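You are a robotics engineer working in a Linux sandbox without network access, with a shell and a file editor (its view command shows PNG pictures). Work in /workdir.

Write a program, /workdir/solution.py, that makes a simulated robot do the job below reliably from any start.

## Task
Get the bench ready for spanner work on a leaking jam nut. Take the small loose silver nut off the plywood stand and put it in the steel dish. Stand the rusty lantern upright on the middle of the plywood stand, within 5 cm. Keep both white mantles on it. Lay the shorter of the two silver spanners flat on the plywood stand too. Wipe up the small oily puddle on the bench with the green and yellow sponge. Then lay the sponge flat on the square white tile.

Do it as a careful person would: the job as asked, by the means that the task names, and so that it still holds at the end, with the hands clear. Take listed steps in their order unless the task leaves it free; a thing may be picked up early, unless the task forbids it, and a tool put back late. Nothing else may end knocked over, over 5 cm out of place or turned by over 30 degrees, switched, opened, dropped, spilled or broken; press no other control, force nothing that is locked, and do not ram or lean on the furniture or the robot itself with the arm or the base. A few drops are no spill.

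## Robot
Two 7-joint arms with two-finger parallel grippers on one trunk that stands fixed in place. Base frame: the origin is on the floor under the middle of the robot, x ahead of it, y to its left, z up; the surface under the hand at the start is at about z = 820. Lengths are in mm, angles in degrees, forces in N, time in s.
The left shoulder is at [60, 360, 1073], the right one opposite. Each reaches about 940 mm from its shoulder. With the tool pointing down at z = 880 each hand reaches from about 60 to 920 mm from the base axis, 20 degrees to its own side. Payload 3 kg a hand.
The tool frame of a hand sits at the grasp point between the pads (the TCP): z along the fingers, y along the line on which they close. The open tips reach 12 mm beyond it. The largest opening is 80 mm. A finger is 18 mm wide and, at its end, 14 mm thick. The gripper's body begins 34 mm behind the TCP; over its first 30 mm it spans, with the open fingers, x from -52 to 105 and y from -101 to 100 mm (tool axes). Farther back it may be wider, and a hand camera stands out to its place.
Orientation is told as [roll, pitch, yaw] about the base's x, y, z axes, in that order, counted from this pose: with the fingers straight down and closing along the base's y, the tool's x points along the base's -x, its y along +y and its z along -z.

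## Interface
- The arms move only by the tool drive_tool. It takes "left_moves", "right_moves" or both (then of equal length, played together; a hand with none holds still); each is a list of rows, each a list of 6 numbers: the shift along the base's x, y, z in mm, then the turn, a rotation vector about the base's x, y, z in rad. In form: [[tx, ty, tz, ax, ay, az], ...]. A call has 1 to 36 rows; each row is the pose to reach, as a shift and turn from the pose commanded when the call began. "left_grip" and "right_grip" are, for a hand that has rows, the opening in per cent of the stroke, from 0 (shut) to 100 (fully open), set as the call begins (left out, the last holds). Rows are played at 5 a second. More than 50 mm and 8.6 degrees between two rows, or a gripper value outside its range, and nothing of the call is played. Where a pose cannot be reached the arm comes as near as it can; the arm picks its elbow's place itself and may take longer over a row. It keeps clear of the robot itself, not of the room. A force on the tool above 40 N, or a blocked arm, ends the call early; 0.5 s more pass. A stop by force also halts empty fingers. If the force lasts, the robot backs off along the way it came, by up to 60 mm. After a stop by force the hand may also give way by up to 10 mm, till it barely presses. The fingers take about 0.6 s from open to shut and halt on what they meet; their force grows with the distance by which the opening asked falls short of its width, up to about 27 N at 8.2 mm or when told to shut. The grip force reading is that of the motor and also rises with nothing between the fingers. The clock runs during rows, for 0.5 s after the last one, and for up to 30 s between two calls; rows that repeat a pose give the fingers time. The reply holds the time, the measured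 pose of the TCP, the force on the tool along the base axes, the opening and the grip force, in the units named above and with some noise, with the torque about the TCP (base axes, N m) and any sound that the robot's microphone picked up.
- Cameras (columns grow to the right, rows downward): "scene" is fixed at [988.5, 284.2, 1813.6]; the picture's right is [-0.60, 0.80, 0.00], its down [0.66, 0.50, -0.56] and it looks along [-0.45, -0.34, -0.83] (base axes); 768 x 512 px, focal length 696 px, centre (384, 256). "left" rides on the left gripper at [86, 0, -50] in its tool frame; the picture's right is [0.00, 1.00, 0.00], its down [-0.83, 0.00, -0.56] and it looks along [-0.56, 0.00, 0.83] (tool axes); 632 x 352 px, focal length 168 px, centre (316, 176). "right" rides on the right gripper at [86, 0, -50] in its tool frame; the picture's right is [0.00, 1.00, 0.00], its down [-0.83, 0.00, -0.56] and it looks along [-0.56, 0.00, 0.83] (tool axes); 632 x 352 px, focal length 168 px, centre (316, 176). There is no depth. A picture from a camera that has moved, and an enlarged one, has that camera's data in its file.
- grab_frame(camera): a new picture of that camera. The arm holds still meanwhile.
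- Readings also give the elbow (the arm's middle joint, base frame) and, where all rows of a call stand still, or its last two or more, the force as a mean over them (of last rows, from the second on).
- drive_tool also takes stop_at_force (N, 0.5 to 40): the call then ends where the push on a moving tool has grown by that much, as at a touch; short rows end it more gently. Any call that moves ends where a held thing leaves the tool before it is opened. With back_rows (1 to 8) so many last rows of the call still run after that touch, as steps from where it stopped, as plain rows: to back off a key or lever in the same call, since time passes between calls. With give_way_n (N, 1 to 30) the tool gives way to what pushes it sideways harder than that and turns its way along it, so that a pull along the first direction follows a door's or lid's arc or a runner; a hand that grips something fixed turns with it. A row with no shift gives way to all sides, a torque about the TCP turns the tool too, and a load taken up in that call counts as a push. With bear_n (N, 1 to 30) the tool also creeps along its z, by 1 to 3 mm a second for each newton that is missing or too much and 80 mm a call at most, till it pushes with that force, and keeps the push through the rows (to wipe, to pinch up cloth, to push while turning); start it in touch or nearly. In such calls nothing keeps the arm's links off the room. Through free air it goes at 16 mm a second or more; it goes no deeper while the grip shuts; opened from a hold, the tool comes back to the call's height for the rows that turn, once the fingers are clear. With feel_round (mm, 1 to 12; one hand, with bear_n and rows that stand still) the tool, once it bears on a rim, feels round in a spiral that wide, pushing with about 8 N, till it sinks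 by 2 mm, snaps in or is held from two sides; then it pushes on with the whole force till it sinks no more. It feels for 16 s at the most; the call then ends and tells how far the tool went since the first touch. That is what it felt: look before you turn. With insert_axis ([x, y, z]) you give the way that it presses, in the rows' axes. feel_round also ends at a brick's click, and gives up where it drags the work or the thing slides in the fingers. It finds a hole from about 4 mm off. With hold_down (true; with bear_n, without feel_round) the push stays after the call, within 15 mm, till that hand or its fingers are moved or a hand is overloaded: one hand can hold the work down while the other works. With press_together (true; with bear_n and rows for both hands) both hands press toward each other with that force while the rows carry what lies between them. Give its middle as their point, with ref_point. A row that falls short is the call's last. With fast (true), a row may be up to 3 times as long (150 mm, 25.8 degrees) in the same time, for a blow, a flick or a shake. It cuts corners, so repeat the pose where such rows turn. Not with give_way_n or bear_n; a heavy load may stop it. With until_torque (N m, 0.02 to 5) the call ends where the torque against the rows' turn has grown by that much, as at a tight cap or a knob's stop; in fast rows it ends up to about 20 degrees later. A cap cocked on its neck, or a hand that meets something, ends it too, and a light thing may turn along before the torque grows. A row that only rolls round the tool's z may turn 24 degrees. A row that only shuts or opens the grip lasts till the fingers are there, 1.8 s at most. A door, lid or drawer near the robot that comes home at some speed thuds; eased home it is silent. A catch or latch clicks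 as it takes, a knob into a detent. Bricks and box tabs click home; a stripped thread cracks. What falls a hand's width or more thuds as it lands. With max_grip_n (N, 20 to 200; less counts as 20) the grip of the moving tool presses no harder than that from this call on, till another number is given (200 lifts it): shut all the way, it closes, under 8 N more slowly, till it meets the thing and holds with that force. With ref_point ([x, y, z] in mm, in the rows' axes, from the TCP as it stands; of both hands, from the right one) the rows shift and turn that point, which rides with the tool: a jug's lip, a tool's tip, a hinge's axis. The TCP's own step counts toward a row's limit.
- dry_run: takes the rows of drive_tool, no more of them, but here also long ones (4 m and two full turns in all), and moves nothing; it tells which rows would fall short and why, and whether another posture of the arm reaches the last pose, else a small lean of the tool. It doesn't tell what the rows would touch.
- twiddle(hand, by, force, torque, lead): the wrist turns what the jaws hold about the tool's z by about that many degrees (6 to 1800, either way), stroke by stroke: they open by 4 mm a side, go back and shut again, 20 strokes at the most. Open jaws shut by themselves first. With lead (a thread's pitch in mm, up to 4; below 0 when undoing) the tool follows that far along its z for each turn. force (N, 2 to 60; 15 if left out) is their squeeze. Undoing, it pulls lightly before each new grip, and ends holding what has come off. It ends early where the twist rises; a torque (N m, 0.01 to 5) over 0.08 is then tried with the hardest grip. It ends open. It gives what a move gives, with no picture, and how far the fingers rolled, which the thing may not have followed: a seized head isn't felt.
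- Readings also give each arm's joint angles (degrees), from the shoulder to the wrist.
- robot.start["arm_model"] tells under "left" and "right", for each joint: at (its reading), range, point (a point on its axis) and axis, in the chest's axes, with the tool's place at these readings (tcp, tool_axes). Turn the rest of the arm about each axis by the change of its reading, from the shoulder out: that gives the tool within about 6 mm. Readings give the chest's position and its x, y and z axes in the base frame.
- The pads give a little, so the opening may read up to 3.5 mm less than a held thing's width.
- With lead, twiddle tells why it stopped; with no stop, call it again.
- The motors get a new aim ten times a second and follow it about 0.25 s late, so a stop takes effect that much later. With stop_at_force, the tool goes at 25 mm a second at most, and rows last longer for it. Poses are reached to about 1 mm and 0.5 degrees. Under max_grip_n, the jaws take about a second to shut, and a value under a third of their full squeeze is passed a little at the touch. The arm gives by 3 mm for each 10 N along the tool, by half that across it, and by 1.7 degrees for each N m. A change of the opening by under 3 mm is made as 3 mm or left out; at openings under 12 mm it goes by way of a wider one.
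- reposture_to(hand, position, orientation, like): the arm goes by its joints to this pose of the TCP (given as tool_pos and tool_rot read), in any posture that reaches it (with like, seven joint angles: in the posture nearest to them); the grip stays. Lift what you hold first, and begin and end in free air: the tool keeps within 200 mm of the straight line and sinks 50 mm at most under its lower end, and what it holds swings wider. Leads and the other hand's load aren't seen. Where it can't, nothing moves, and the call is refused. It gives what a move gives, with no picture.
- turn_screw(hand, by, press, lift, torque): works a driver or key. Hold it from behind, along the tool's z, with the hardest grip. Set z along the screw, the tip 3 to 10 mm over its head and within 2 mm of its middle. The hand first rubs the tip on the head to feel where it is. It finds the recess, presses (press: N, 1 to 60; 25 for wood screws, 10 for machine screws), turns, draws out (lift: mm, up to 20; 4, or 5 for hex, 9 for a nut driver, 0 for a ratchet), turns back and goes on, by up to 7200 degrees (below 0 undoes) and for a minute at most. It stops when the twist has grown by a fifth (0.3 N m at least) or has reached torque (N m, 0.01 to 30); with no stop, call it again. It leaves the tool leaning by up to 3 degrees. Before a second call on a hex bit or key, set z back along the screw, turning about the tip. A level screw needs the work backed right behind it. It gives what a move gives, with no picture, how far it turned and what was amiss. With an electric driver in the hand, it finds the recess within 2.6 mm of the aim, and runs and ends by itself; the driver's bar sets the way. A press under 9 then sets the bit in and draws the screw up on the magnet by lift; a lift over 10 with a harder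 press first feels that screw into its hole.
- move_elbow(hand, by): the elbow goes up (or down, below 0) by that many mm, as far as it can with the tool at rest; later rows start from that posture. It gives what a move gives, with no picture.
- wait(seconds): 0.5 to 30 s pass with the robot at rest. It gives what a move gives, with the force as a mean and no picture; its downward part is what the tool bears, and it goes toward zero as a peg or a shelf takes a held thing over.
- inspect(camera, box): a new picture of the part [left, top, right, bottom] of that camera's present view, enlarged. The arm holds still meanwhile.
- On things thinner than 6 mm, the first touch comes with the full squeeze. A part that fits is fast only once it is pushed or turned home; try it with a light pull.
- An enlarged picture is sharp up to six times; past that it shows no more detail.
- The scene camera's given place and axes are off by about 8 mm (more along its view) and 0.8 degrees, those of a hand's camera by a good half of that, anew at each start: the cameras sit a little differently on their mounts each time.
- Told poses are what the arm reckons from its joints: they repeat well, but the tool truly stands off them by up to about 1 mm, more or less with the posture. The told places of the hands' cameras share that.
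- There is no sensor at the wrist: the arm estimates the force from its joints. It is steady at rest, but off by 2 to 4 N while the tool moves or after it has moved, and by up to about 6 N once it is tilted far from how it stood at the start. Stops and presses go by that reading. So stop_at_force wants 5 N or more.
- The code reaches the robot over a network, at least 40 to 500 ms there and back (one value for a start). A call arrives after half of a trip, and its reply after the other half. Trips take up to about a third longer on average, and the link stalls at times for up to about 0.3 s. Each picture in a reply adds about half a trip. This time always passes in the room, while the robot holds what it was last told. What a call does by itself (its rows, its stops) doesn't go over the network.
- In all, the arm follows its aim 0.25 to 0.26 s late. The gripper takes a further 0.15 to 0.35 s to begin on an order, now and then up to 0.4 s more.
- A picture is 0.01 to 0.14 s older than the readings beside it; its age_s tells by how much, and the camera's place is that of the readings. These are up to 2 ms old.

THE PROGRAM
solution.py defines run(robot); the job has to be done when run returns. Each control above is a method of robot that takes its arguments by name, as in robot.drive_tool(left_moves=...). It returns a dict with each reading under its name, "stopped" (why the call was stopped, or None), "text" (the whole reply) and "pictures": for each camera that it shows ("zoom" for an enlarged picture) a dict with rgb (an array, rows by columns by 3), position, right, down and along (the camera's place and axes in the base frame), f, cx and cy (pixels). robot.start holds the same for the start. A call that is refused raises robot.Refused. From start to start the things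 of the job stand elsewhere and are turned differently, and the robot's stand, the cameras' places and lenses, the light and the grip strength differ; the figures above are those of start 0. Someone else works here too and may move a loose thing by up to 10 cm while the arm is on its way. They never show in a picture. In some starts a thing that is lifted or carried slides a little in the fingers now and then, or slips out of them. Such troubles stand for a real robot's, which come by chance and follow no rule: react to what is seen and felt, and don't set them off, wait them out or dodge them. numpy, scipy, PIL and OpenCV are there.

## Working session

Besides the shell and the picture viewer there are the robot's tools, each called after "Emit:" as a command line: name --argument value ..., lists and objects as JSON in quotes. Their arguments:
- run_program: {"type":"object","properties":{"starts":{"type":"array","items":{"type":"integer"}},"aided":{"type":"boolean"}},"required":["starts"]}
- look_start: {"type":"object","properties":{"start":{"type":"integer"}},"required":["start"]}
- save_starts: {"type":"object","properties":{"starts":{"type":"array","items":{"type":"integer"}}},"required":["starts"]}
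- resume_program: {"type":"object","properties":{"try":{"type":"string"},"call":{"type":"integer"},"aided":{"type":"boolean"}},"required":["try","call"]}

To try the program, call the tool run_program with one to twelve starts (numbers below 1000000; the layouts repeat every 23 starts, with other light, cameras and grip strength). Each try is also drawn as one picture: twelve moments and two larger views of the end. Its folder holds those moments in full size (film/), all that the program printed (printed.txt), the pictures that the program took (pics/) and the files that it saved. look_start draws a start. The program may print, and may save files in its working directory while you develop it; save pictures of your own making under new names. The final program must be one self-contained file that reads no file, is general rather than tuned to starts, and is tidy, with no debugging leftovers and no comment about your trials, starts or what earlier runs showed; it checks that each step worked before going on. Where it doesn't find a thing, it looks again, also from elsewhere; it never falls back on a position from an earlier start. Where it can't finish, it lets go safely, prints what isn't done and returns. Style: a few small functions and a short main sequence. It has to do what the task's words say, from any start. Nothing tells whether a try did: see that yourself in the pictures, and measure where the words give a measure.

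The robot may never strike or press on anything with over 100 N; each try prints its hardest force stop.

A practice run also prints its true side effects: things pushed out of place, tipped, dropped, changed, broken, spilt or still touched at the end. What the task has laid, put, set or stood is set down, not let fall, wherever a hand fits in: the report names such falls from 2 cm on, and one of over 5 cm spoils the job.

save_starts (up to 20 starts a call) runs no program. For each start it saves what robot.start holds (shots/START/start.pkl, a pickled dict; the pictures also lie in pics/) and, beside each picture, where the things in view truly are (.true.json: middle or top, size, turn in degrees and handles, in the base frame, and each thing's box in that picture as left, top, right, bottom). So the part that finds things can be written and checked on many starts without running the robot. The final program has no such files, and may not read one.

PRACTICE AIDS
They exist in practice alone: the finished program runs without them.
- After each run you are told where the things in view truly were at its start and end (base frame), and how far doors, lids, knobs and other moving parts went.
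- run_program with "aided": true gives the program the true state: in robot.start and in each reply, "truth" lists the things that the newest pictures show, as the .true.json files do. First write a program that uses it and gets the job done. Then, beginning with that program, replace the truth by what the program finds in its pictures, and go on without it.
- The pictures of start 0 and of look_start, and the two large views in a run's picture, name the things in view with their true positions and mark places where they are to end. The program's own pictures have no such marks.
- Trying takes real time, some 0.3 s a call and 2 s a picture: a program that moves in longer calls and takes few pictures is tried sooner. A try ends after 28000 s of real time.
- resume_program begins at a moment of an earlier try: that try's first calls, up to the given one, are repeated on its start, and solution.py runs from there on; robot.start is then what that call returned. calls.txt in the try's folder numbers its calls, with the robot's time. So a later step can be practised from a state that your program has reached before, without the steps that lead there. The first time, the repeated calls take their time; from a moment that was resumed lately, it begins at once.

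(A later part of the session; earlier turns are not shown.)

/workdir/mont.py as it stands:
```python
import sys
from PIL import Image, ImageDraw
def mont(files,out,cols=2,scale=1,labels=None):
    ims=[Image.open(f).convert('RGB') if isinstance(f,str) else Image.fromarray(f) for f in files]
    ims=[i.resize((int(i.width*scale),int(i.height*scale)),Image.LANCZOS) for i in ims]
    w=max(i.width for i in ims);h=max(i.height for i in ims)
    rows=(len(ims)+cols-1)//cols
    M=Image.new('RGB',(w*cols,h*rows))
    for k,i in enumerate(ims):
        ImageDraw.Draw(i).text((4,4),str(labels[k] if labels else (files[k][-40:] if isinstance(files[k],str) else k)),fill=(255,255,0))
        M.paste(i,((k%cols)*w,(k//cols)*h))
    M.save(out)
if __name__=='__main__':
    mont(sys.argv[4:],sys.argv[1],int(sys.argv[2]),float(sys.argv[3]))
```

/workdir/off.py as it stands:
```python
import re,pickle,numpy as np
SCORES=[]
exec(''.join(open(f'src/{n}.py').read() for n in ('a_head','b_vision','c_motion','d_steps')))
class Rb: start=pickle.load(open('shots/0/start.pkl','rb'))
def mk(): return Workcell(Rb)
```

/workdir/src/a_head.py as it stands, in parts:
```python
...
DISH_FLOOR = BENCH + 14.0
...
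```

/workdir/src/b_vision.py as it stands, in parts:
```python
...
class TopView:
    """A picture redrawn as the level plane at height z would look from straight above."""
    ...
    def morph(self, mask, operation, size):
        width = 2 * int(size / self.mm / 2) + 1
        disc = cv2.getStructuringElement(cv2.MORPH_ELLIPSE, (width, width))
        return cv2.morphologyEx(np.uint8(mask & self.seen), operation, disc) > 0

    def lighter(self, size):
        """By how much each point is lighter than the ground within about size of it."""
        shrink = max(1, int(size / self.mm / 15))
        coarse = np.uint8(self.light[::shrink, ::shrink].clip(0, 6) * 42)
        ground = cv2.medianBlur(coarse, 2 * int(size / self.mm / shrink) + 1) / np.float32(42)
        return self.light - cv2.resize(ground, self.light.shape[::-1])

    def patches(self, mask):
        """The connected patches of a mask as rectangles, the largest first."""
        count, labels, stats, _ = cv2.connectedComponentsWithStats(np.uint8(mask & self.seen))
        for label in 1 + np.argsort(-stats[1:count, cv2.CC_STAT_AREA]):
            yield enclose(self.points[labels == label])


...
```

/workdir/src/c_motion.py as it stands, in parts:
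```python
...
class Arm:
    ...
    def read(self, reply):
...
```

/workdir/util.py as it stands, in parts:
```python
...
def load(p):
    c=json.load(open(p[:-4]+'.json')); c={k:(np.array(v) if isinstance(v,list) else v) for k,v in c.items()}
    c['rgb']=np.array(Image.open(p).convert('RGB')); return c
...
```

Emit:
run_program --starts '[123,103,117,112]'

```text
start 123: the program ran to its end; ended at 215 s after 94 calls; force stops 0; side effects: none; picture: runs/008_start123/film.png
truly, at the start (base frame, mm): hood nut middle [709.0, 77.0, 890.0], turned 142.0 degrees; steel parts dish middle [428.0, -299.0, 841.0], turned -158.0 degrees; pressure lantern middle [490.0, 250.0, 987.0], turned -90.0 degrees; plywood work stand top [750.0, 31.0, 885.0], turned -84.0 degrees; five-sixteenths spanner middle [360.0, -106.0, 822.0], turned 90.0 degrees; sponge middle [501.0, -72.0, 836.0]; glue drip tile middle [806.0, -273.0, 823.0], turned 49.0 degrees; lantern mantle middle [501.0, 231.0, 1023.0], turned -90.0 degrees; lantern mantle middle [501.0, 274.0, 1024.0], turned -90.0 degrees; looped generator tube middle [480.0, 246.0, 1004.0], turned -90.0 degrees; generator jam nut middle [492.0, 244.0, 958.0], turned to 0.0 degrees (shut 0.0, open 1440.0); lantern bail middle [520.0, 208.0, 938.0], turned to -0.0 degrees (shut 0.0, open 160.0); fuel valve wheel middle [504.0, 174.0, 924.0], turned to 0.0 degrees (shut 0.0, open 180.0); brass hand pump middle [630.0, -280.0, 830.0], turned 90.0 degrees; pump plunger middle [630.0, -350.0, 830.0], slid to 0.0 (shut 0.0, open 90.0); filler cap middle [413.0, 247.0, 903.0], turned -90.0 degrees
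truly, at the end (base frame, mm): hood nut middle [429.0, -298.0, 839.0], turned 120.0 degrees; steel parts dish middle [428.0, -299.0, 841.0], turned -158.0 degrees; pressure lantern middle [750.0, 53.0, 1052.0], turned -90.0 degrees; plywood work stand top [750.0, 31.0, 885.0], turned -84.0 degrees; five-sixteenths spanner middle [714.0, -86.0, 887.0], turned 36.0 degrees; sponge middle [806.0, -273.0, 842.0]; glue drip tile middle [806.0, -273.0, 823.0], turned 49.0 degrees
truly, parts that move: generator jam nut turns from 0 (shut) to 1440 (open) degrees: 0 at the start, 0 to 0 on the way, 0 at the end; lantern bail turns from 0 (shut) to 160 (open) degrees: -0 at the start, -0 to -0 on the way, -0 at the end; fuel valve wheel turns from 0 (shut) to 180 (open) degrees: 0 at the start, 0 to 0 on the way, 0 at the end; pump plunger slides from 0 (shut) to 90 (open) mm: 0 at the start, 0 to 0 on the way, 0 at the end; right mantle holder turns from 0 (shut) to 8 (open) degrees: 0 at the start, 0 to 0 on the way, 0 at the end; cable tie tail turns from 0 (shut) to -80 (open) degrees: -0 at the start, -0 to -0 on the way, -0 at the end; glue gun trigger turns from 0 (shut) to 16 (open) degrees: -0 at the start, -0 to -0 on the way, -0 at the end; lighter trigger slides from 0 (shut) to 9 (open) mm: -0 at the start, -0 to -0 on the way, -0 at the end
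The job is done.

start 103: the program ran to its end; ended at 293 s after 118 calls; force stops 1, the hardest at 40 N; side effects: none; picture: runs/008_start103/film.png
truly, at the start (base frame, mm): hood nut middle [866.0, 94.0, 890.0], turned 28.0 degrees; steel parts dish middle [498.0, -274.0, 841.0], turned -73.0 degrees; pressure lantern middle [540.0, 300.0, 987.0], turned -90.0 degrees; plywood work stand top [800.0, 81.0, 885.0], turned -84.0 degrees; five-sixteenths spanner middle [482.0, -40.0, 822.0], turned -171.0 degrees; sponge middle [434.0, 126.0, 836.0]; glue drip tile middle [838.0, -356.0, 823.0], turned 139.0 degrees; left mantle holder middle [551.0, 322.0, 1047.0], turned to 0.0 degrees (shut 0.0, open 8.0); lantern mantle middle [551.0, 281.0, 1023.0], turned -90.0 degrees; lantern mantle middle [551.0, 324.0, 1024.0], turned -90.0 degrees; looped generator tube middle [530.0, 296.0, 1004.0], turned -90.0 degrees; lantern bail middle [570.0, 258.0, 938.0], turned to -0.0 degrees (shut 0.0, open 160.0); fuel valve wheel middle [554.0, 224.0, 924.0], turned to 0.0 degrees (shut 0.0, open 180.0); filler cap middle [463.0, 297.0, 903.0], turned -90.0 degrees; brass hand pump middle [680.0, -230.0, 830.0], turned 90.0 degrees; pump plunger middle [680.0, -300.0, 830.0], slid to 0.0 (shut 0.0, open 90.0)
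truly, at the end (base frame, mm): hood nut middle [499.0, -276.0, 839.0], turned 2.0 degrees; steel parts dish middle [498.0, -274.0, 841.0], turned -73.0 degrees; pressure lantern middle [795.0, 98.0, 1052.0], turned -91.0 degrees; plywood work stand top [800.0, 81.0, 885.0], turned -84.0 degrees; five-sixteenths spanner middle [754.0, -41.0, 887.0], turned -139.0 degrees; sponge middle [839.0, -359.0, 842.0]; glue drip tile middle [838.0, -356.0, 823.0], turned 139.0 degrees
truly, parts that move: left mantle holder turns from 0 (shut) to 8 (open) degrees: 0 at the start, 0 to 0 on the way, 0 at the end; lantern bail turns from 0 (shut) to 160 (open) degrees: -0 at the start, -0 to -0 on the way, -0 at the end; fuel valve wheel turns from 0 (shut) to 180 (open) degrees: 0 at the start, 0 to 0 on the way, 0 at the end; pump plunger slides from 0 (shut) to 90 (open) mm: 0 at the start, 0 to 0 on the way, 0 at the end; right mantle holder turns from 0 (shut) to 8 (open) degrees: 0 at the start, 0 to 0 on the way, 0 at the end; cable tie tail turns from 0 (shut) to -80 (open) degrees: -0 at the start, -0 to -0 on the way, -0 at the end; glue gun trigger turns from 0 (shut) to 16 (open) degrees: -0 at the start, -0 to -0 on the way, -0 at the end; stove case handle turns from 0 (shut) to 90 (open) degrees: -0 at the start, -0 to -0 on the way, -0 at the end
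The job is done.

start 117: the program ran to its end; ended at 253 s after 121 calls; force stops 0; side effects: none; picture: runs/008_start117/film.png
truly, at the start (base frame, mm): hood nut middle [747.0, 121.0, 890.0], turned -119.0 degrees; steel parts dish middle [443.0, -231.0, 841.0], turned 72.0 degrees; pressure lantern middle [440.0, 300.0, 987.0], turned -90.0 degrees; plywood work stand top [700.0, 81.0, 885.0], turned -84.0 degrees; five-sixteenths spanner middle [479.0, -15.0, 822.0], turned 88.0 degrees; sponge middle [324.0, -36.0, 836.0]; glue drip tile middle [801.0, -250.0, 823.0], turned 163.0 degrees; right mantle holder middle [451.0, 279.0, 1047.0], turned to 0.0 degrees (shut 0.0, open 8.0); left mantle holder middle [451.0, 322.0, 1047.0], turned to 0.0 degrees (shut 0.0, open 8.0); lantern mantle middle [451.0, 281.0, 1023.0], turned -90.0 degrees; lantern mantle middle [451.0, 324.0, 1024.0], turned -90.0 degrees; looped generator tube middle [430.0, 296.0, 1004.0], turned -90.0 degrees; lantern bail middle [470.0, 258.0, 938.0], turned to -0.0 degrees (shut 0.0, open 160.0); fuel valve wheel middle [454.0, 224.0, 924.0], turned to 0.0 degrees (shut 0.0, open 180.0); plywood work stand middle [700.0, 81.0, 852.0], turned -84.0 degrees; hard foam pad middle [730.0, 322.0, 840.0], turned -90.0 degrees
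truly, at the end (base frame, mm): hood nut middle [442.0, -232.0, 839.0], turned -131.0 degrees; steel parts dish middle [443.0, -231.0, 841.0], turned 72.0 degrees; pressure lantern middle [703.0, 102.0, 1052.0], turned -90.0 degrees; plywood work stand top [700.0, 81.0, 885.0], turned -84.0 degrees; five-sixteenths spanner middle [664.0, -35.0, 887.0], turned 35.0 degrees; sponge middle [802.0, -249.0, 842.0]; glue drip tile middle [801.0, -250.0, 823.0], turned 163.0 degrees
truly, parts that move: right mantle holder turns from 0 (shut) to 8 (open) degrees: 0 at the start, 0 to 0 on the way, 0 at the end; left mantle holder turns from 0 (shut) to 8 (open) degrees: 0 at the start, 0 to 0 on the way, 0 at the end; lantern bail turns from 0 (shut) to 160 (open) degrees: -0 at the start, -0 to -0 on the way, -0 at the end; fuel valve wheel turns from 0 (shut) to 180 (open) degrees: 0 at the start, 0 to 0 on the way, 0 at the end; cable tie tail turns from 0 (shut) to -80 (open) degrees: -0 at the start, -0 to -0 on the way, -0 at the end; glue gun trigger turns from 0 (shut) to 16 (open) degrees: -0 at the start, -0 to -0 on the way, -0 at the end; stove case handle turns from 0 (shut) to 90 (open) degrees: -0 at the start, -0 to -0 on the way, -0 at the end; pump plunger slides from 0 (shut) to 90 (open) mm: 0 at the start, 0 to 0 on the way, 0 at the end
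Setback: stopped in row 5 (right hand): the held thing left the tool; the commanded pose is now the measured one
Setback: stopped in row 6 (right hand): the held thing left the tool; the commanded pose is now the measured one
The job is done.

start 112: the program ran to its end; ended at 300 s after 141 calls; force stops 0; side effects: none; picture: runs/008_start112/film.png
truly, at the start (base frame, mm): hood nut middle [765.0, 133.0, 890.0], turned 91.0 degrees; steel parts dish middle [447.0, -267.0, 841.0], turned 168.0 degrees; pressure lantern middle [490.0, 250.0, 987.0], turned -90.0 degrees; plywood work stand top [750.0, 31.0, 885.0], turned -84.0 degrees; five-sixteenths spanner middle [467.0, -129.0, 822.0], turned 4.0 degrees; sponge middle [422.0, -40.0, 836.0]; glue drip tile middle [850.0, -238.0, 823.0], turned 104.0 degrees; left mantle holder middle [501.0, 272.0, 1047.0], turned to 0.0 degrees (shut 0.0, open 8.0); right mantle holder middle [501.0, 229.0, 1047.0], turned to 0.0 degrees (shut 0.0, open 8.0); lantern mantle middle [501.0, 274.0, 1024.0], turned -90.0 degrees; lantern mantle middle [501.0, 231.0, 1023.0], turned -90.0 degrees; looped generator tube middle [480.0, 246.0, 1004.0], turned -90.0 degrees; lantern bail middle [520.0, 208.0, 938.0], turned to -0.0 degrees (shut 0.0, open 160.0); fuel valve wheel middle [504.0, 174.0, 924.0], turned to 0.0 degrees (shut 0.0, open 180.0); filler cap middle [413.0, 247.0, 903.0], turned -90.0 degrees; brass hand pump middle [630.0, -280.0, 830.0], turned 90.0 degrees
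truly, at the end (base frame, mm): hood nut middle [447.0, -266.0, 839.0], turned 64.0 degrees; steel parts dish middle [447.0, -267.0, 841.0], turned 168.0 degrees; pressure lantern middle [752.0, 57.0, 1052.0], turned -90.0 degrees; plywood work stand top [750.0, 31.0, 885.0], turned -84.0 degrees; five-sixteenths spanner middle [713.0, -84.0, 887.0], turned 36.0 degrees; sponge middle [854.0, -246.0, 842.0]; glue drip tile middle [850.0, -238.0, 823.0], turned 104.0 degrees
truly, parts that move: left mantle holder turns from 0 (shut) to 8 (open) degrees: 0 at the start, 0 to 0 on the way, 0 at the end; right mantle holder turns from 0 (shut) to 8 (open) degrees: 0 at the start, 0 to 0 on the way, 0 at the end; lantern bail turns from 0 (shut) to 160 (open) degrees: -0 at the start, -0 to -0 on the way, -0 at the end; fuel valve wheel turns from 0 (shut) to 180 (open) degrees: 0 at the start, 0 to 0 on the way, 0 at the end; pump plunger slides from 0 (shut) to 90 (open) mm: 0 at the start, 0 to 0 on the way, 0 at the end; generator jam nut turns from 0 (shut) to 1440 (open) degrees: 0 at the start, 0 to 0 on the way, 0 at the end; cable tie tail turns from 0 (shut) to -80 (open) degrees: -0 at the start, -0 to -0 on the way, -0 at the end; glue gun trigger turns from 0 (shut) to 16 (open) degrees: -0 at the start, -0 to -0 on the way, -0 at the end
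Setback: stopped in row 7 (left hand): the held thing left the tool; the commanded pose is now the measured one
Setback: the fingers missed the sponge
The job is done.
```

```bash
cd /workdir && cat > lg.py <<'E'
import sys,re
# lg.py run from to : compact log
f,a,b=sys.argv[1],float(sys.argv[2]),float(sys.argv[3])
import glob
f=sorted(glob.glob(f'runs/*_start{f}'))[-1] if '_' not in f else 'runs/'+f
for l in open(f+'/log.txt'):
    try: t=float(l.split()[0])
    except: continue
    if a<=t<=b:
        l=re.sub(r"stopped in row (\d+) \(\w+ hand\): the force on the tool changed.*",r"TOUCH \1",l.rstrip()); l=re.sub(r"; the commanded.*","",l)
        if 'el' not in sys.argv: l=re.sub(r"el \[[^\]]*\]","",l)
        print(re.sub(' +',' ',l).replace("'stop_at_force'","saf")[:170])
E
python lg.py 103 15 110 el; grep -n -i "40\|force" runs/008_start103/calls.txt | grep -v stop_at_force | head -5
```

```text
 17.2 r n5 [521.0 -110.2 1289.8 -0.1 14.7] op 80.0 gf 0.0 F [0.6 0.0 0.2] el [51.2 -331.1 1397.9]
 17.2 look 3 right [760.0 -100.0 820.0] 440
 17.2 see_stand [795.0 75.0 885.0] yaw 97.0 [340.0 260.0] [0.97] 0.5s
 17.2 look 4 right [795.0 75.0 890.0] 210
 17.2 see_nut [861.2 88.8 885.0] yaw 0.0 [] [0.47] 0.1s
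 17.2 choose 21 [858.9 89.5 897.6 -18.7 20.0] room 10
 22.2 r n9 [399.5 -330.5 1299.9 0.4 0.4] op 80.0 gf 0.1 F [-0.2 -0.6 1.4] el [-60.1 -364.1 1376.9]
 25.9 l n12 [600.8 219.0 1261.1 -14.2 15.7] op 80.0 gf 0.2 F [1.0 0.4 1.0] el [85.0 350.0 1398.0]
 29.1 l n11 [813.3 105.2 1027.8 -19.0 20.2] op 80.0 gf 0.0 F [0.5 0.7 -0.6] el [307.1 287.1 1274.0]
 29.1 look 5 left [861.2 88.8 890.0] 60
 29.1 see_nut [864.7 93.6 885.0] yaw 0.0 [] [0.47] 0.1s
 29.1 choose 21 [862.4 94.3 897.6 -18.3 20.0] room 10
 31.1 l n1 [817.1 109.6 1030.3 -18.0 20.1] op 80.0 gf 0.1 F [0.8 -0.3 0.0] el [308.0 286.9 1271.8]
 35.7 l n1 {'left_grip': np.float64(50.00000000000004)} [817.1 109.7 1030.3 -18.0 20.0] op 39.9 gf 0.1 F [0.1 1.3 0.0] el [278.1 170.2 1225.0]
 38.3 l n7 [862.3 94.2 937.3 -18.3 20.2] op 39.9 gf 0.0 F [-0.3 1.1 0.3] el [329.0 190.9 1149.3]
 42.7 l n15 {saf: 6} [862.6 94.7 899.5 -18.5 20.1] op 39.9 gf 0.0 F [0.4 1.5 0.9] el [332.0 187.0 1128.9] TOUCH 15
 43.9 l n1 [862.6 94.8 900.6 -18.5 20.1] op 39.9 gf 0.1 F [0.3 1.3 -0.6] el [331.2 187.1 1130.1]
 45.5 l n1 {'left_grip': 0.0} [862.8 94.8 902.3 -18.5 20.2] op 14.3 gf 34.1 F [0.7 0.9 3.5] el [331.2 187.1 1130.1]
 47.9 l n7 [862.5 94.4 960.8 -18.5 20.1] op 14.3 gf 34.0 F [0.8 1.2 -0.3] el [327.1 192.0 1156.0]
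 50.1 l n6 [750.1 29.4 945.2 -25.5 19.9] op 14.3 gf 34.0 F [1.6 0.9 -0.3] el [235.0 129.8 1225.0]
 54.6 l n17 {saf: 6} [750.5 29.5 902.3 -25.5 19.9] op 14.3 gf 34.0 F [0.8 0.4 -0.1] el [242.1 124.1 1206.0] TOUCH 17
 56.3 l n1 {'left_grip': 50.0} [750.4 29.3 902.2 -25.5 19.9] op 40.1 gf 0.1 F [0.7 0.3 -0.3] el [242.1 124.1 1206.0]
 59.1 l n9 [707.2 49.8 1033.6 -25.5 19.9] op 40.1 gf 0.1 F [1.2 -0.1 -0.1] el [182.9 147.1 1287.0]
 62.1 choose 21 [749.2 28.6 897.9 29.4 10.0] room 23
 64.7 l n7 [599.8 139.6 1190.7 -9.8 12.1] op 40.1 gf 0.0 F [1.0 0.8 0.0] el [118.1 337.1 1394.1]
 68.5 l n14 [330.0 420.3 1299.7 -10.0 12.0] op 40.1 gf 0.0 F [0.6 -0.7 0.5] el [-150.0 441.9 1309.1]
 73.1 r n18 [727.9 16.9 1034.9 29.3 9.9] op 80.0 gf 0.1 F [0.9 -0.6 0.1] el [295.9 -256.9 1274.0]
 73.1 look 6 right [750.2 29.2 890.0] 60
 73.1 see_nut [753.6 25.6 885.0] yaw 0.0 [] [0.6] 0.1s
 73.1 choose 21 [752.5 25.0 897.9 29.1 10.0] room 23
 75.1 r n1 [731.7 13.3 1036.8 29.3 10.0] op 80.0 gf 0.1 F [-0.4 -0.3 -0.1] el [297.0 -258.0 1273.2]
 76.8 r n1 {'right_grip': np.float64(50.000000000000014)} [731.6 13.3 1036.7 29.3 10.0] op 39.9 gf 0.0 F [-0.3 -0.2 0.0] el [297.0 -258.0 1273.2]
 79.2 r n7 [752.6 25.2 938.3 28.8 9.9] op 39.9 gf 0.0 F [-0.3 -0.8 1.9] el [326.0 -242.0 1220.8]
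 83.4 r n16 {saf: 6} [752.2 24.8 898.4 29.3 10.1] op 39.9 gf 0.1 F [0.1 -0.6 -0.2] el [331.9 -238.9 1208.0] TOUCH 16
 84.7 r n1 [752.4 25.0 899.5 29.3 10.3] op 39.9 gf 0.0 F [0.6 -0.2 -0.2] el [331.7 -240.1 1209.0]
 86.3 r n1 {'right_grip': 0.0} [752.4 24.9 899.6 29.3 10.3] op 14.9 gf 34.2 F [0.8 -0.1 0.1] el [331.7 -240.1 1209.0]
 88.8 r n7 [752.0 24.8 960.1 29.3 10.2] op 14.9 gf 34.2 F [0.1 -0.3 -0.6] el [321.1 -243.0 1229.9]
 88.8 choose 3 [499.0 -280.0 848.0 10.3 0.0] room 38
 93.4 r n18 [499.1 -280.6 987.6 10.1 -0.1] op 14.9 gf 34.3 F [-0.9 -1.3 -0.1] el [81.1 -348.0 1399.0]
 93.4 look 7 right [499.0 -280.0 850.0] 110
 93.4 see_dish [497.8 -275.7 820.0] yaw 0.0 [] [0.77] 0.2s
 93.4 choose 3 [497.8 -275.7 848.0 10.9 0.0] room 38
 95.7 r n1 [497.9 -275.2 987.6 10.9 -0.1] op 14.9 gf 33.4 F [1.1 -1.0 0.8] el [81.1 -348.0 1399.0]
 97.8 r n5 [498.2 -275.9 894.0 10.9 0.3] op 14.9 gf 34.2 F [0.0 -0.3 0.7] el [147.0 -344.1 1387.0]
 102.2 r n18 {saf: 6} [497.6 -275.7 850.5 10.9 -0.1] op 14.9 gf 33.8 F [0.5 0.1 2.6] el [185.2 -343.2 1373.9] TOUCH 17
 104.0 r n1 {'right_grip': 50.0} [497.6 -275.7 850.5 10.9 -0.1] op 39.9 gf 0.1 F [0.7 0.2 2.1] el [185.2 -343.2 1373.9]
 106.9 r n9 [497.5 -276.3 990.4 10.9 -0.1] op 39.9 gf 0.1 F [0.5 1.2 -1.0] el [79.0 -348.0 1398.9]
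 106.9 put_nut_in_dish None [0.47 0.47 0.6 0.77] 164.1s
 106.9 choose 3 [497.8 -275.7 848.0 10.9 0.0] room 38
 106.9 look 8 right [497.8 -275.7 850.0] 110
 106.9 see_dish [498.1 -275.7 820.0] yaw 0.0 [] [0.77] 0.2s
 106.9 choose 3 [498.1 -275.7 848.0 10.9 0.0] room 38
 106.9 look 9 right [498.1 -275.7 834.0] 70
 106.9 nut_is_in_dish True [0.77 0.45] 4.8s
 106.9 choose 1 [548.0 298.0 1120.0 -21.2 40.0] room 195
40:40 93.4 s drive_tool
```

```bash
cd /workdir && python lg.py 103 150 300 | grep -v "choose\|look"
```

```text
 155.4 r n13 [456.9 -50.7 972.6 11.3 -0.2] op 39.9 gf 0.1 F [-0.9 0.1 0.4] 
 155.4 see_spanner [483.7 -40.9 820.0] yaw 9.0 [130.0 8.0] [0.89] 0.9s
 158.1 r n1 [455.5 -46.1 972.9 8.8 0.3] op 39.9 gf 0.0 F [-0.5 0.3 0.5] 
 159.7 r n1 {'right_grip': np.float64(40.000000000000014)} [455.5 -46.1 972.8 8.8 0.2] op 31.9 gf 0.2 F [-0.4 0.3 0.5] 
 162.1 r n7 [456.1 -44.8 873.6 8.8 -0.0] op 31.9 gf 0.1 F [-0.1 -0.1 1.3] 
 166.2 r n16 {saf: 6} [455.7 -45.6 831.9 9.3 -0.0] op 31.7 gf 0.1 F [1.2 -0.2 1.1] stopped in row 16 (right hand): the force on the tool passed its limit at 40 N (the rea
 167.5 r n1 [455.7 -45.5 833.5 9.2 0.0] op 31.9 gf 0.1 F [0.5 -0.2 1.2] 
 169.2 r n1 {'right_grip': 0.0} [455.7 -45.4 833.4 9.3 -0.0] op 7.8 gf 34.1 F [0.4 -0.1 1.2] 
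 171.6 r n7 [455.6 -45.9 893.5 9.3 -0.0] op 7.8 gf 34.0 F [1.4 0.0 0.0] 
 175.9 r n13 [734.3 -58.6 944.4 41.1 0.2] op 7.8 gf 33.6 F [1.7 0.2 0.4] 
 180.6 r n17 {saf: 6} [733.6 -58.9 898.4 41.1 -0.0] op 7.8 gf 33.7 F [1.4 0.3 1.8] TOUCH 17
 182.2 r n1 {'right_grip': 40.0} [733.6 -58.9 898.3 41.0 -0.0] op 31.7 gf 0.0 F [1.3 0.6 1.4] 
 185.0 r n9 [733.4 -59.3 1037.9 41.0 -0.2] op 31.7 gf 0.0 F [0.8 0.1 0.2] 
 185.0 lay_spanner None [0.86 0.89] 73.8s
 185.0 see_spanner [755.3 -40.7 885.0] yaw 40.0 [130.0 8.0] [0.03 0.92] 1.1s
 185.0 spanner_is_on_stand True [0.03 0.92] 2.9s
 190.7 r n15 [399.5 -149.8 1330.3 -0.1 0.2] op 31.7 gf 0.0 F [0.4 0.1 1.0] 
 190.7 see_puddle [571.8 118.4 820.0] yaw 116.6 [67.1 35.8] [] 0.1s
 195.7 r n16 [571.7 117.9 980.5 6.8 -0.3] op 31.7 gf 0.0 F [-0.9 -0.5 1.5] 
 195.7 see_puddle [575.1 124.5 820.0] yaw 90.0 [71.1 41.1] [] 0.1s
 197.9 r n1 [575.2 124.5 981.7 7.2 0.0] op 31.7 gf 0.1 F [0.9 -0.9 0.8] 
 202.1 r n16 [399.8 -149.4 1329.8 0.3 0.4] op 31.7 gf 0.1 F [0.7 -0.4 1.3] 
 202.1 see_tile None [0.82] 0.4s
 205.2 r n5 [520.4 -110.5 1289.9 -0.5 14.4] op 31.7 gf 0.0 F [-0.4 -0.1 1.1] 
 205.2 see_tile None [0.84] 0.4s
 209.1 r n9 [419.8 -329.7 1230.1 25.2 5.4] op 31.7 gf 0.1 F [1.2 1.4 1.1] 
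 209.1 see_tile [841.0 -357.0 826.0] yaw 49.0 [90.0 90.0] [0.87] 0.3s
 209.1 see_sponge [431.0 113.0 820.0] yaw 13.0 [90.0 60.0] [0.81] 0.4s
 215.5 r n17 [412.0 108.9 980.5 13.3 8.1] op 31.7 gf 0.0 F [0.6 -0.2 1.1] 
 215.5 see_sponge [432.2 124.2 820.0] yaw 12.0 [90.0 60.0] [1.] 0.4s
 217.9 r n1 [413.2 120.0 980.5 11.7 7.7] op 31.7 gf 0.1 F [0.7 1.2 0.5] 
 219.9 r n1 {'right_grip': 100.0} [413.7 119.6 980.1 11.7 7.7] op 80.0 gf 0.1 F [1.2 0.0 1.1] 
 222.4 r n7 [431.7 124.4 882.0 11.8 7.9] op 80.0 gf 0.0 F [0.5 0.4 1.0] 
 226.2 r n14 {saf: 6} [431.9 124.8 842.7 12.1 8.2] op 80.0 gf 0.0 F [-0.5 0.0 2.4] 
 228.0 r n1 {'right_grip': 50.0} [432.1 124.7 843.1 12.1 8.2] op 40.7 gf 7.6 F [-0.2 0.1 2.5] 
 230.4 r n7 [432.1 124.1 902.2 12.1 8.2] op 40.7 gf 6.8 F [1.7 0.0 0.6] 
 233.1 r n8 [573.3 56.0 886.3 7.2 8.2] op 40.7 gf 7.4 F [0.2 1.4 1.3] 
 237.8 r n17 {saf: 6} [574.3 56.7 841.1 6.7 8.3] op 40.9 gf 7.2 F [1.7 0.4 3.9] TOUCH 17
 241.6 r n14 {'bear_n': 6} [558.3 188.5 838.7 7.1 8.3] op 40.9 gf 7.3 F [0.9 -3.4 5.8] 
 245.4 r n14 {'bear_n': 6} [581.6 61.8 838.2 7.3 8.2] op 40.9 gf 7.4 F [-0.1 4.3 7.9] 
 249.0 r n13 {'bear_n': 6} [568.7 187.7 838.0 6.6 8.0] op 40.9 gf 7.8 F [0.0 -3.4 6.6] 
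 252.7 r n13 {'bear_n': 6} [592.0 62.8 837.9 7.4 7.9] op 40.9 gf 7.3 F [-0.5 2.9 5.0] 
 256.4 r n13 {'bear_n': 6} [577.7 189.2 838.3 6.7 8.4] op 40.9 gf 7.0 F [2.0 -2.5 5.4] 
 260.2 r n14 {'bear_n': 6} [573.0 60.4 836.9 7.2 8.5] op 40.9 gf 7.6 F [1.2 5.5 6.5] 
 262.4 r n6 [572.9 56.6 903.4 7.1 8.4] op 40.7 gf 7.1 F [1.3 -1.0 0.3] 
 262.4 wipe_puddle None [0.82 0.84 0.87 0.81 1. ] 201.8s
 265.3 r n9 [575.0 125.3 1071.3 7.1 -0.1] op 40.7 gf 7.1 F [1.6 1.0 1.0] 
 265.3 see_puddle None [] 0.0s
 265.3 puddle_is_gone True [] 13.0s
 270.2 r n15 [680.3 -181.0 1050.0 -17.0 4.2] op 40.7 gf 6.4 F [1.4 1.5 0.2] 
 273.2 r n10 [817.3 -335.9 1064.8 -40.8 8.0] op 40.7 gf 7.2 F [2.5 -1.3 -0.1] 
 273.2 see_tile [835.7 -357.2 826.0] yaw 49.0 [90.0 90.0] [0.98] 0.4s
 275.8 r n1 [812.1 -336.3 1066.6 -41.3 8.2] op 40.7 gf 6.8 F [0.9 0.8 0.3] 
 278.5 r n8 [835.1 -357.5 892.9 -40.8 8.1] op 40.7 gf 7.1 F [0.8 0.0 2.1] 
 282.9 r n17 {saf: 6} [836.5 -357.4 845.3 -40.8 8.1] op 40.9 gf 7.6 F [-0.1 0.8 5.3] 
 284.5 r n1 {'right_grip': 100.0} [836.3 -357.4 843.0 -41.1 8.2] op 79.8 gf 0.1 F [0.9 -0.7 2.0] 
 287.2 r n9 [820.6 -343.9 981.9 -41.1 8.4] op 79.8 gf 0.1 F [0.2 -1.1 0.0] 
 287.2 lay_sponge None [0.98] 75.5s
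 287.2 see_sponge [838.9 -361.4 820.0] yaw 139.0 [90.0 60.0] [0.89] 0.3s
 287.2 sponge_is_on_tile True [0.89] 2.4s
 293.0 r n18 [400.6 -330.2 1299.7 -0.3 0.0] op 79.8 gf 0.1 F [0.4 -0.3 -0.6] 
```

```bash
cd /workdir && grep -n SETBACK runs/008_start117/log.txt runs/008_start112/log.txt | cut -c1-110; for t in $(grep SETBACK runs/008_start117/log.txt | awk '{print $1}'); do python lg.py 117 $(python -c "print($t-8)") $(python -c "print($t+28)") | grep -v "choose"; echo; done;  t=$(grep SETBACK runs/008_start112/log.txt | head -1| awk '{print $1}'); python lg.py 112 $(python -c "print($t-8)") $(python -c "print($t+28)") | grep -v "choose"
```

```text
runs/008_start117/log.txt:26:  29.2 SETBACK stopped in row 5 (right hand): the held thing left the tool; the c
runs/008_start117/log.txt:104: 129.8 SETBACK stopped in row 6 (right hand): the held thing left the tool; the 
runs/008_start112/log.txt:31:  37.6 SETBACK stopped in row 7 (left hand): the held thing left the tool; the co
runs/008_start112/log.txt:160: 221.7 SETBACK the fingers missed the sponge
 21.3 r n7 [745.1 118.7 937.7 34.7 19.8] op 40.0 gf 0.1 F [-1.2 0.2 1.4] 
 25.4 r n16 {saf: 6} [745.5 118.3 898.6 34.8 20.2] op 40.0 gf 0.2 F [0.5 0.9 0.6] TOUCH 16
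 26.3 r n1 [745.2 118.4 899.8 34.7 20.3] op 40.0 gf 0.1 F [0.4 2.0 0.1] 
 27.8 r n1 {'right_grip': 0.0} [745.4 118.2 899.8 35.2 20.3] op 16.6 gf 37.6 F [0.5 0.0 -0.5] 
 29.2 r n7 [745.4 117.9 944.0 35.2 20.6] op 0.0 gf 29.7 F [2.7 0.4 -1.1] stopped in row 5 (right hand): the held thing left the tool
 29.2 SETBACK stopped in row 5 (right hand): the held thing left the tool
 30.5 r n1 {'right_grip': 50.0} [745.7 117.7 943.5 35.2 20.5] op 40.0 gf 0.0 F [2.8 0.8 -0.8] 
 32.5 r n7 [713.9 95.2 1046.7 35.1 20.5] op 40.0 gf 0.1 F [2.1 0.8 0.1] 
 36.0 r n14 [446.7 -231.3 988.0 18.6 0.1] op 40.0 gf 0.0 F [0.1 -0.2 0.0] 
 36.0 look 5 right [446.0 -232.0 850.0] 110
 36.0 see_dish [444.2 -230.8 820.0] yaw 0.0 [] [0.78] 0.2s
 36.0 look 6 right [444.2 -230.8 834.0] 70
 36.0 nut_is_in_dish False [0.78 0.31] 9.2s
 40.0 r n12 [399.5 -150.5 1330.2 0.0 -0.1] op 40.0 gf 0.1 F [-1.0 -1.9 -0.5] 
 40.0 look 7 right [702.0 80.0 890.0] 210
 40.0 see_nut [751.9 119.7 885.0] yaw 0.0 [] [0.51] 0.1s
 44.5 r n17 [710.0 91.2 1028.4 34.4 20.0] op 40.0 gf 0.2 F [-0.4 0.7 0.7] 
 44.5 look 8 right [751.9 119.7 890.0] 60
 44.5 see_nut [747.6 119.7 885.0] yaw 0.0 [] [0.53] 0.1s
 45.7 r n1 [707.0 91.0 1030.0 34.9 20.0] op 40.0 gf 0.1 F [2.5 0.9 -0.8] 
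 47.8 r n7 [745.3 118.6 937.6 34.9 19.9] op 40.0 gf 0.0 F [1.3 3.2 1.6] 
 51.9 r n16 {saf: 6} [745.9 118.0 898.4 34.9 20.1] op 40.0 gf 0.1 F [2.2 2.2 -0.3] TOUCH 16
 52.7 r n1 [745.9 117.7 899.5 34.9 20.1] op 40.0 gf 0.0 F [0.7 2.7 0.2] 
 53.8 r n1 {'right_grip': 0.0} [746.0 117.7 899.5 34.9 20.1] op 16.7 gf 37.7 F [1.0 2.7 0.3] 
 55.9 r n7 [745.4 118.1 959.8 34.9 20.1] op 16.7 gf 37.9 F [0.9 0.7 -2.8] 

 122.6 r n16 {saf: 6} [448.2 -40.1 831.9 87.0 0.1] op 79.9 gf 0.0 F [1.3 -0.7 2.3] TOUCH 16
 123.7 r n1 [448.1 -40.1 833.0 86.9 0.1] op 79.9 gf 0.0 F [1.4 -0.4 0.8] 
 125.3 r n1 {'right_grip': 0.0} [448.1 -40.0 832.9 86.9 0.1] op 7.7 gf 38.4 F [1.5 -1.0 1.0] 
 127.4 r n7 [448.4 -40.1 893.1 86.9 -0.0] op 7.7 gf 37.9 F [1.8 0.6 -3.3] 
 129.8 r n9 [539.9 -76.3 946.3 71.2 0.2] op 0.0 gf 19.1 F [-1.0 0.6 -1.9] stopped in row 6 (right hand): the held thing left the tool
 129.8 SETBACK stopped in row 6 (right hand): the held thing left the tool
 131.1 r n1 {'right_grip': 40.0} [539.9 -76.5 946.2 71.3 0.2] op 32.0 gf 0.0 F [-1.4 0.6 -0.9] 
 133.1 r n7 [539.5 -76.5 1056.3 71.3 0.2] op 32.0 gf 0.0 F [1.5 -0.6 -1.8] 
 133.1 look 16 right [479.8 -14.0 823.0] 110
 133.1 see_spanner [506.7 -31.4 820.0] yaw 76.0 [130.0 8.0] [0.88] 0.6s
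 133.1 spanner_is_on_stand False [0.88] 1.8s
 137.8 r n16 [400.1 -150.6 1330.2 -0.3 0.1] op 32.0 gf 0.1 F [0.2 0.0 -2.2] 
 137.8 look 17 right [450.0 -130.0 823.0] 450
 137.8 see_spanner [508.0 -33.0 820.0] yaw 76.0 [130.0 8.0] [0.89] 1.4s
 143.4 r n18 [472.6 -52.8 972.7 76.2 -0.3] op 32.0 gf 0.1 F [-1.2 -0.7 2.0] 
 143.4 look 18 right [508.0 -33.0 823.0] 100
 143.4 see_spanner [506.7 -32.7 820.0] yaw 76.0 [130.0 8.0] [0.87] 0.8s
 145.7 r n1 {'right_grip': 100.0} [472.6 -52.8 972.7 76.2 -0.3] op 79.6 gf 0.0 F [-1.1 -0.6 2.1] 
 147.7 r n7 [470.5 -52.1 872.8 76.2 0.0] op 79.6 gf 0.1 F [-2.4 -0.3 1.5] 
 151.6 r n15 {saf: 6} [470.5 -52.8 832.0 75.7 0.1] op 79.6 gf 0.0 F [0.5 -1.9 2.0] TOUCH 15
 152.5 r n1 [470.5 -52.9 832.9 75.7 0.1] op 79.6 gf 0.1 F [-0.5 -1.4 -1.0] 
 154.1 r n1 {'right_grip': 0.0} [470.5 -52.9 832.8 75.7 0.1] op 7.7 gf 37.6 F [-0.6 -1.7 -1.0] 
 156.2 r n7 [470.5 -52.9 893.0 75.8 -0.0] op 7.7 gf 37.9 F [-1.2 0.4 -1.2] 

 29.6 l n7 [764.4 133.5 938.0 -17.8 0.2] op 40.0 gf 0.1 F [1.0 -0.7 1.3] 
 33.6 l n16 {saf: 6} [764.2 133.4 897.5 -17.7 0.0] op 40.0 gf 0.0 F [1.5 0.2 3.4] TOUCH 16
 34.5 l n1 [764.3 133.1 898.6 -17.8 -0.3] op 40.0 gf 0.0 F [0.2 -0.4 2.6] 
 35.9 l n1 {'left_grip': 0.0} [764.4 133.2 898.5 -17.8 -0.3] op 16.0 gf 19.9 F [0.3 -0.7 2.6] 
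 37.6 l n7 [764.8 134.0 956.7 -17.7 -0.2] op 0.0 gf 16.5 F [1.0 -0.6 1.0] stopped in row 7 (left hand): the held thing left the tool
 37.6 SETBACK stopped in row 7 (left hand): the held thing left the tool
 38.8 l n1 {'left_grip': 50.0} [764.7 134.0 956.6 -17.7 -0.2] op 40.0 gf 0.2 F [2.0 -0.7 0.6] 
 40.8 l n7 [765.0 133.8 1067.1 -17.7 -0.2] op 40.0 gf 0.0 F [1.6 -1.2 1.9] 
 46.5 l n6 [679.9 219.2 1190.1 -17.8 -0.3] op 40.0 gf 0.0 F [0.4 -0.9 -0.4] 
 50.0 l n14 [330.1 419.8 1299.1 -9.8 12.2] op 40.0 gf 0.1 F [1.9 -1.1 1.8] 
 52.8 r n11 [450.6 -263.4 987.9 13.8 0.1] op 80.0 gf 0.0 F [0.0 0.5 0.4] 
 52.8 look 6 right [450.0 -264.0 850.0] 110
 52.8 see_dish [448.2 -265.2 820.0] yaw 0.0 [] [0.76] 0.2s
 52.8 look 7 right [448.2 -265.2 834.0] 70
 52.8 nut_is_in_dish False [0.76 0.34] 17.3s
 56.8 r n12 [399.9 -149.8 1329.8 0.1 -0.0] op 80.0 gf 0.0 F [0.4 0.3 0.0] 
 56.8 look 8 right [752.0 35.0 890.0] 210
 56.8 see_nut [764.9 140.1 885.0] yaw 0.0 [] [0.57] 0.1s
 58.9 r n6 [399.2 -330.8 1300.2 -0.1 0.0] op 80.0 gf 0.1 F [0.0 1.8 0.5] 
 63.3 l n14 [679.5 220.8 1190.6 -17.4 0.1] op 40.0 gf 0.1 F [1.9 -1.1 2.0] 
 65.3 l n7 [765.2 139.9 1037.9 -17.4 -0.2] op 40.0 gf 0.1 F [-0.8 -1.5 1.5] 
 65.3 look 9 left [764.9 140.1 890.0] 60
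 65.3 see_nut [758.9 135.6 885.0] yaw 0.0 [] [0.69] 0.1s
```

```bash
cd /workdir && cat > lk.py <<'E'
import pickle,glob,re
def rd(s): return sorted(glob.glob(f'runs/*_start{s}'))[-1] if '_' not in str(s) else 'runs/'+s
def looks(s): return pickle.load(open(rd(s)+'/looks.pkl','rb'))
def which(s,pat):
    "indices of looks whose next log line matches pat"
    L=open(rd(s)+'/log.txt').read().split('\n'); out=[]; cur=None
    for l in L:
        m=re.search(r'look (\d+)',l)
        if m: cur=int(m.group(1))
        elif cur is not None and re.search(pat,l) and cur not in [o[0] for o in out]: out.append((cur,l))
    return out
E
python - <<'E'
from lk import *
from mont import mont
ims=[];lab=[]
for s in (123,103,117,112):
    P=looks(s)
    for i,l in which(s,'nut_is_in'): ims.append(P[i][0]['rgb'][:,130:500]); lab.append(f'{s} '+l[-28:])
P=looks(103)
for i,l in which(103,'see_tile')[1:3]: ims.append(P[i][0]['rgb'][:,100:470]); lab.append(l[-20:])
mont(ims,'view/a.png',4,1,lab)
E
```

```text
(no output)
```

View /workdir/view/a.png

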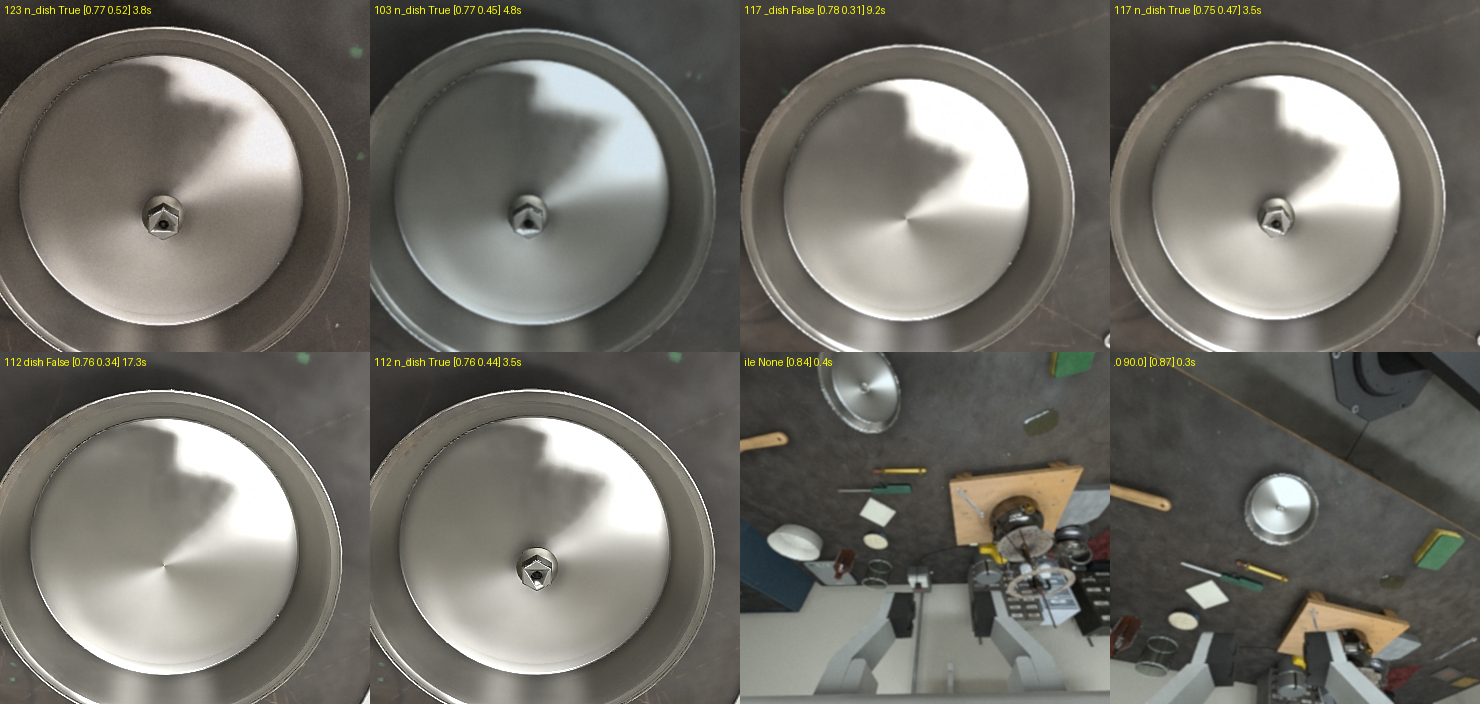

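```bash
cd /workdir && cat > t8.py <<'E'
from off import *
from lk import *
from mont import mont
ims=[];lab=[]
for s in (123,103,117,112):
    P=looks(s)
    for i,l in which(s,'nut_is_in'):
        p,c,h=P[i]; v=TopView(p,c,70,DISH_FLOOR+5); d=v.lighter(6); inn=np.linalg.norm((v.points-c)[...,:2],axis=-1)<54
        print(s,l.split()[2],[round(((np.abs(d)>t)&inn).sum()*v.mm**2) for t in (.1,.15,.2,.3)],[round(((d<-t)&inn).sum()*v.mm**2) for t in (.1,.15,.2,.3)])
    for i,l in which(s,'see_lantern \[')[1:]:
        p,c,h=P[i]; foot=np.array([float(x) for x in l.split('[')[1].split(']')[0].split()])
        v=TopView(p,foot,60,foot[2]+203); near=np.linalg.norm((v.points-foot)[...,:2],axis=-1)<42
        m=(v.red-v.blue<0.08)&near; m&=v.light>np.percentile(v.light[near],90)-0.7
        m=v.morph(v.morph(m,cv2.MORPH_CLOSE,2),cv2.MORPH_OPEN,9)
        im=np.uint8(np.exp(np.dstack([v.red,0*v.red,v.blue])+v.light[...,None]).clip(0,255)); im[m^v.morph(m,cv2.MORPH_ERODE,1.5)]=(255,0,0); ims.append(im); lab.append(str(s))
        print('   ',[(np.round(q.pos-foot)[:2],np.round(q.size)) for q in v.patches(m)])
mont(ims,'view/a.png',4,1,lab)
E
python t8.py 2>&1 | grep -v Warn
```

```text
  for i,l in which(s,'see_lantern \[')[1:]:
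123 True [449, 314, 224, 133] [261, 178, 127, 81]
    [(array([ 9., 22.]), array([38., 34.])), (array([  1., -23.]), array([45., 19.]))]
    [(array([ 7., 19.]), array([34., 30.])), (array([  1., -23.]), array([45., 20.]))]
103 True [464, 328, 224, 119] [263, 188, 128, 74]
    [(array([ 7., 23.]), array([39., 35.])), (array([  1., -22.]), array([48., 20.]))]
    [(array([ 6., 21.]), array([37., 32.])), (array([  1., -23.]), array([47., 21.]))]
117 False [194, 100, 40, 0] [78, 32, 8, 0]
117 True [458, 325, 229, 116] [271, 187, 133, 74]
    [(array([ 9., 22.]), array([36., 36.])), (array([  1., -23.]), array([46., 20.]))]
    [(array([ 6., 22.]), array([36., 30.])), (array([  1., -23.]), array([46., 21.]))]
112 False [157, 76, 38, 0] [52, 19, 6, 0]
112 True [465, 323, 238, 138] [274, 185, 133, 82]
    [(array([ 9., 22.]), array([38., 34.])), (array([  1., -23.]), array([45., 19.]))]
    [(array([ 7., 19.]), array([35., 30.])), (array([  1., -23.]), array([45., 20.]))]
```

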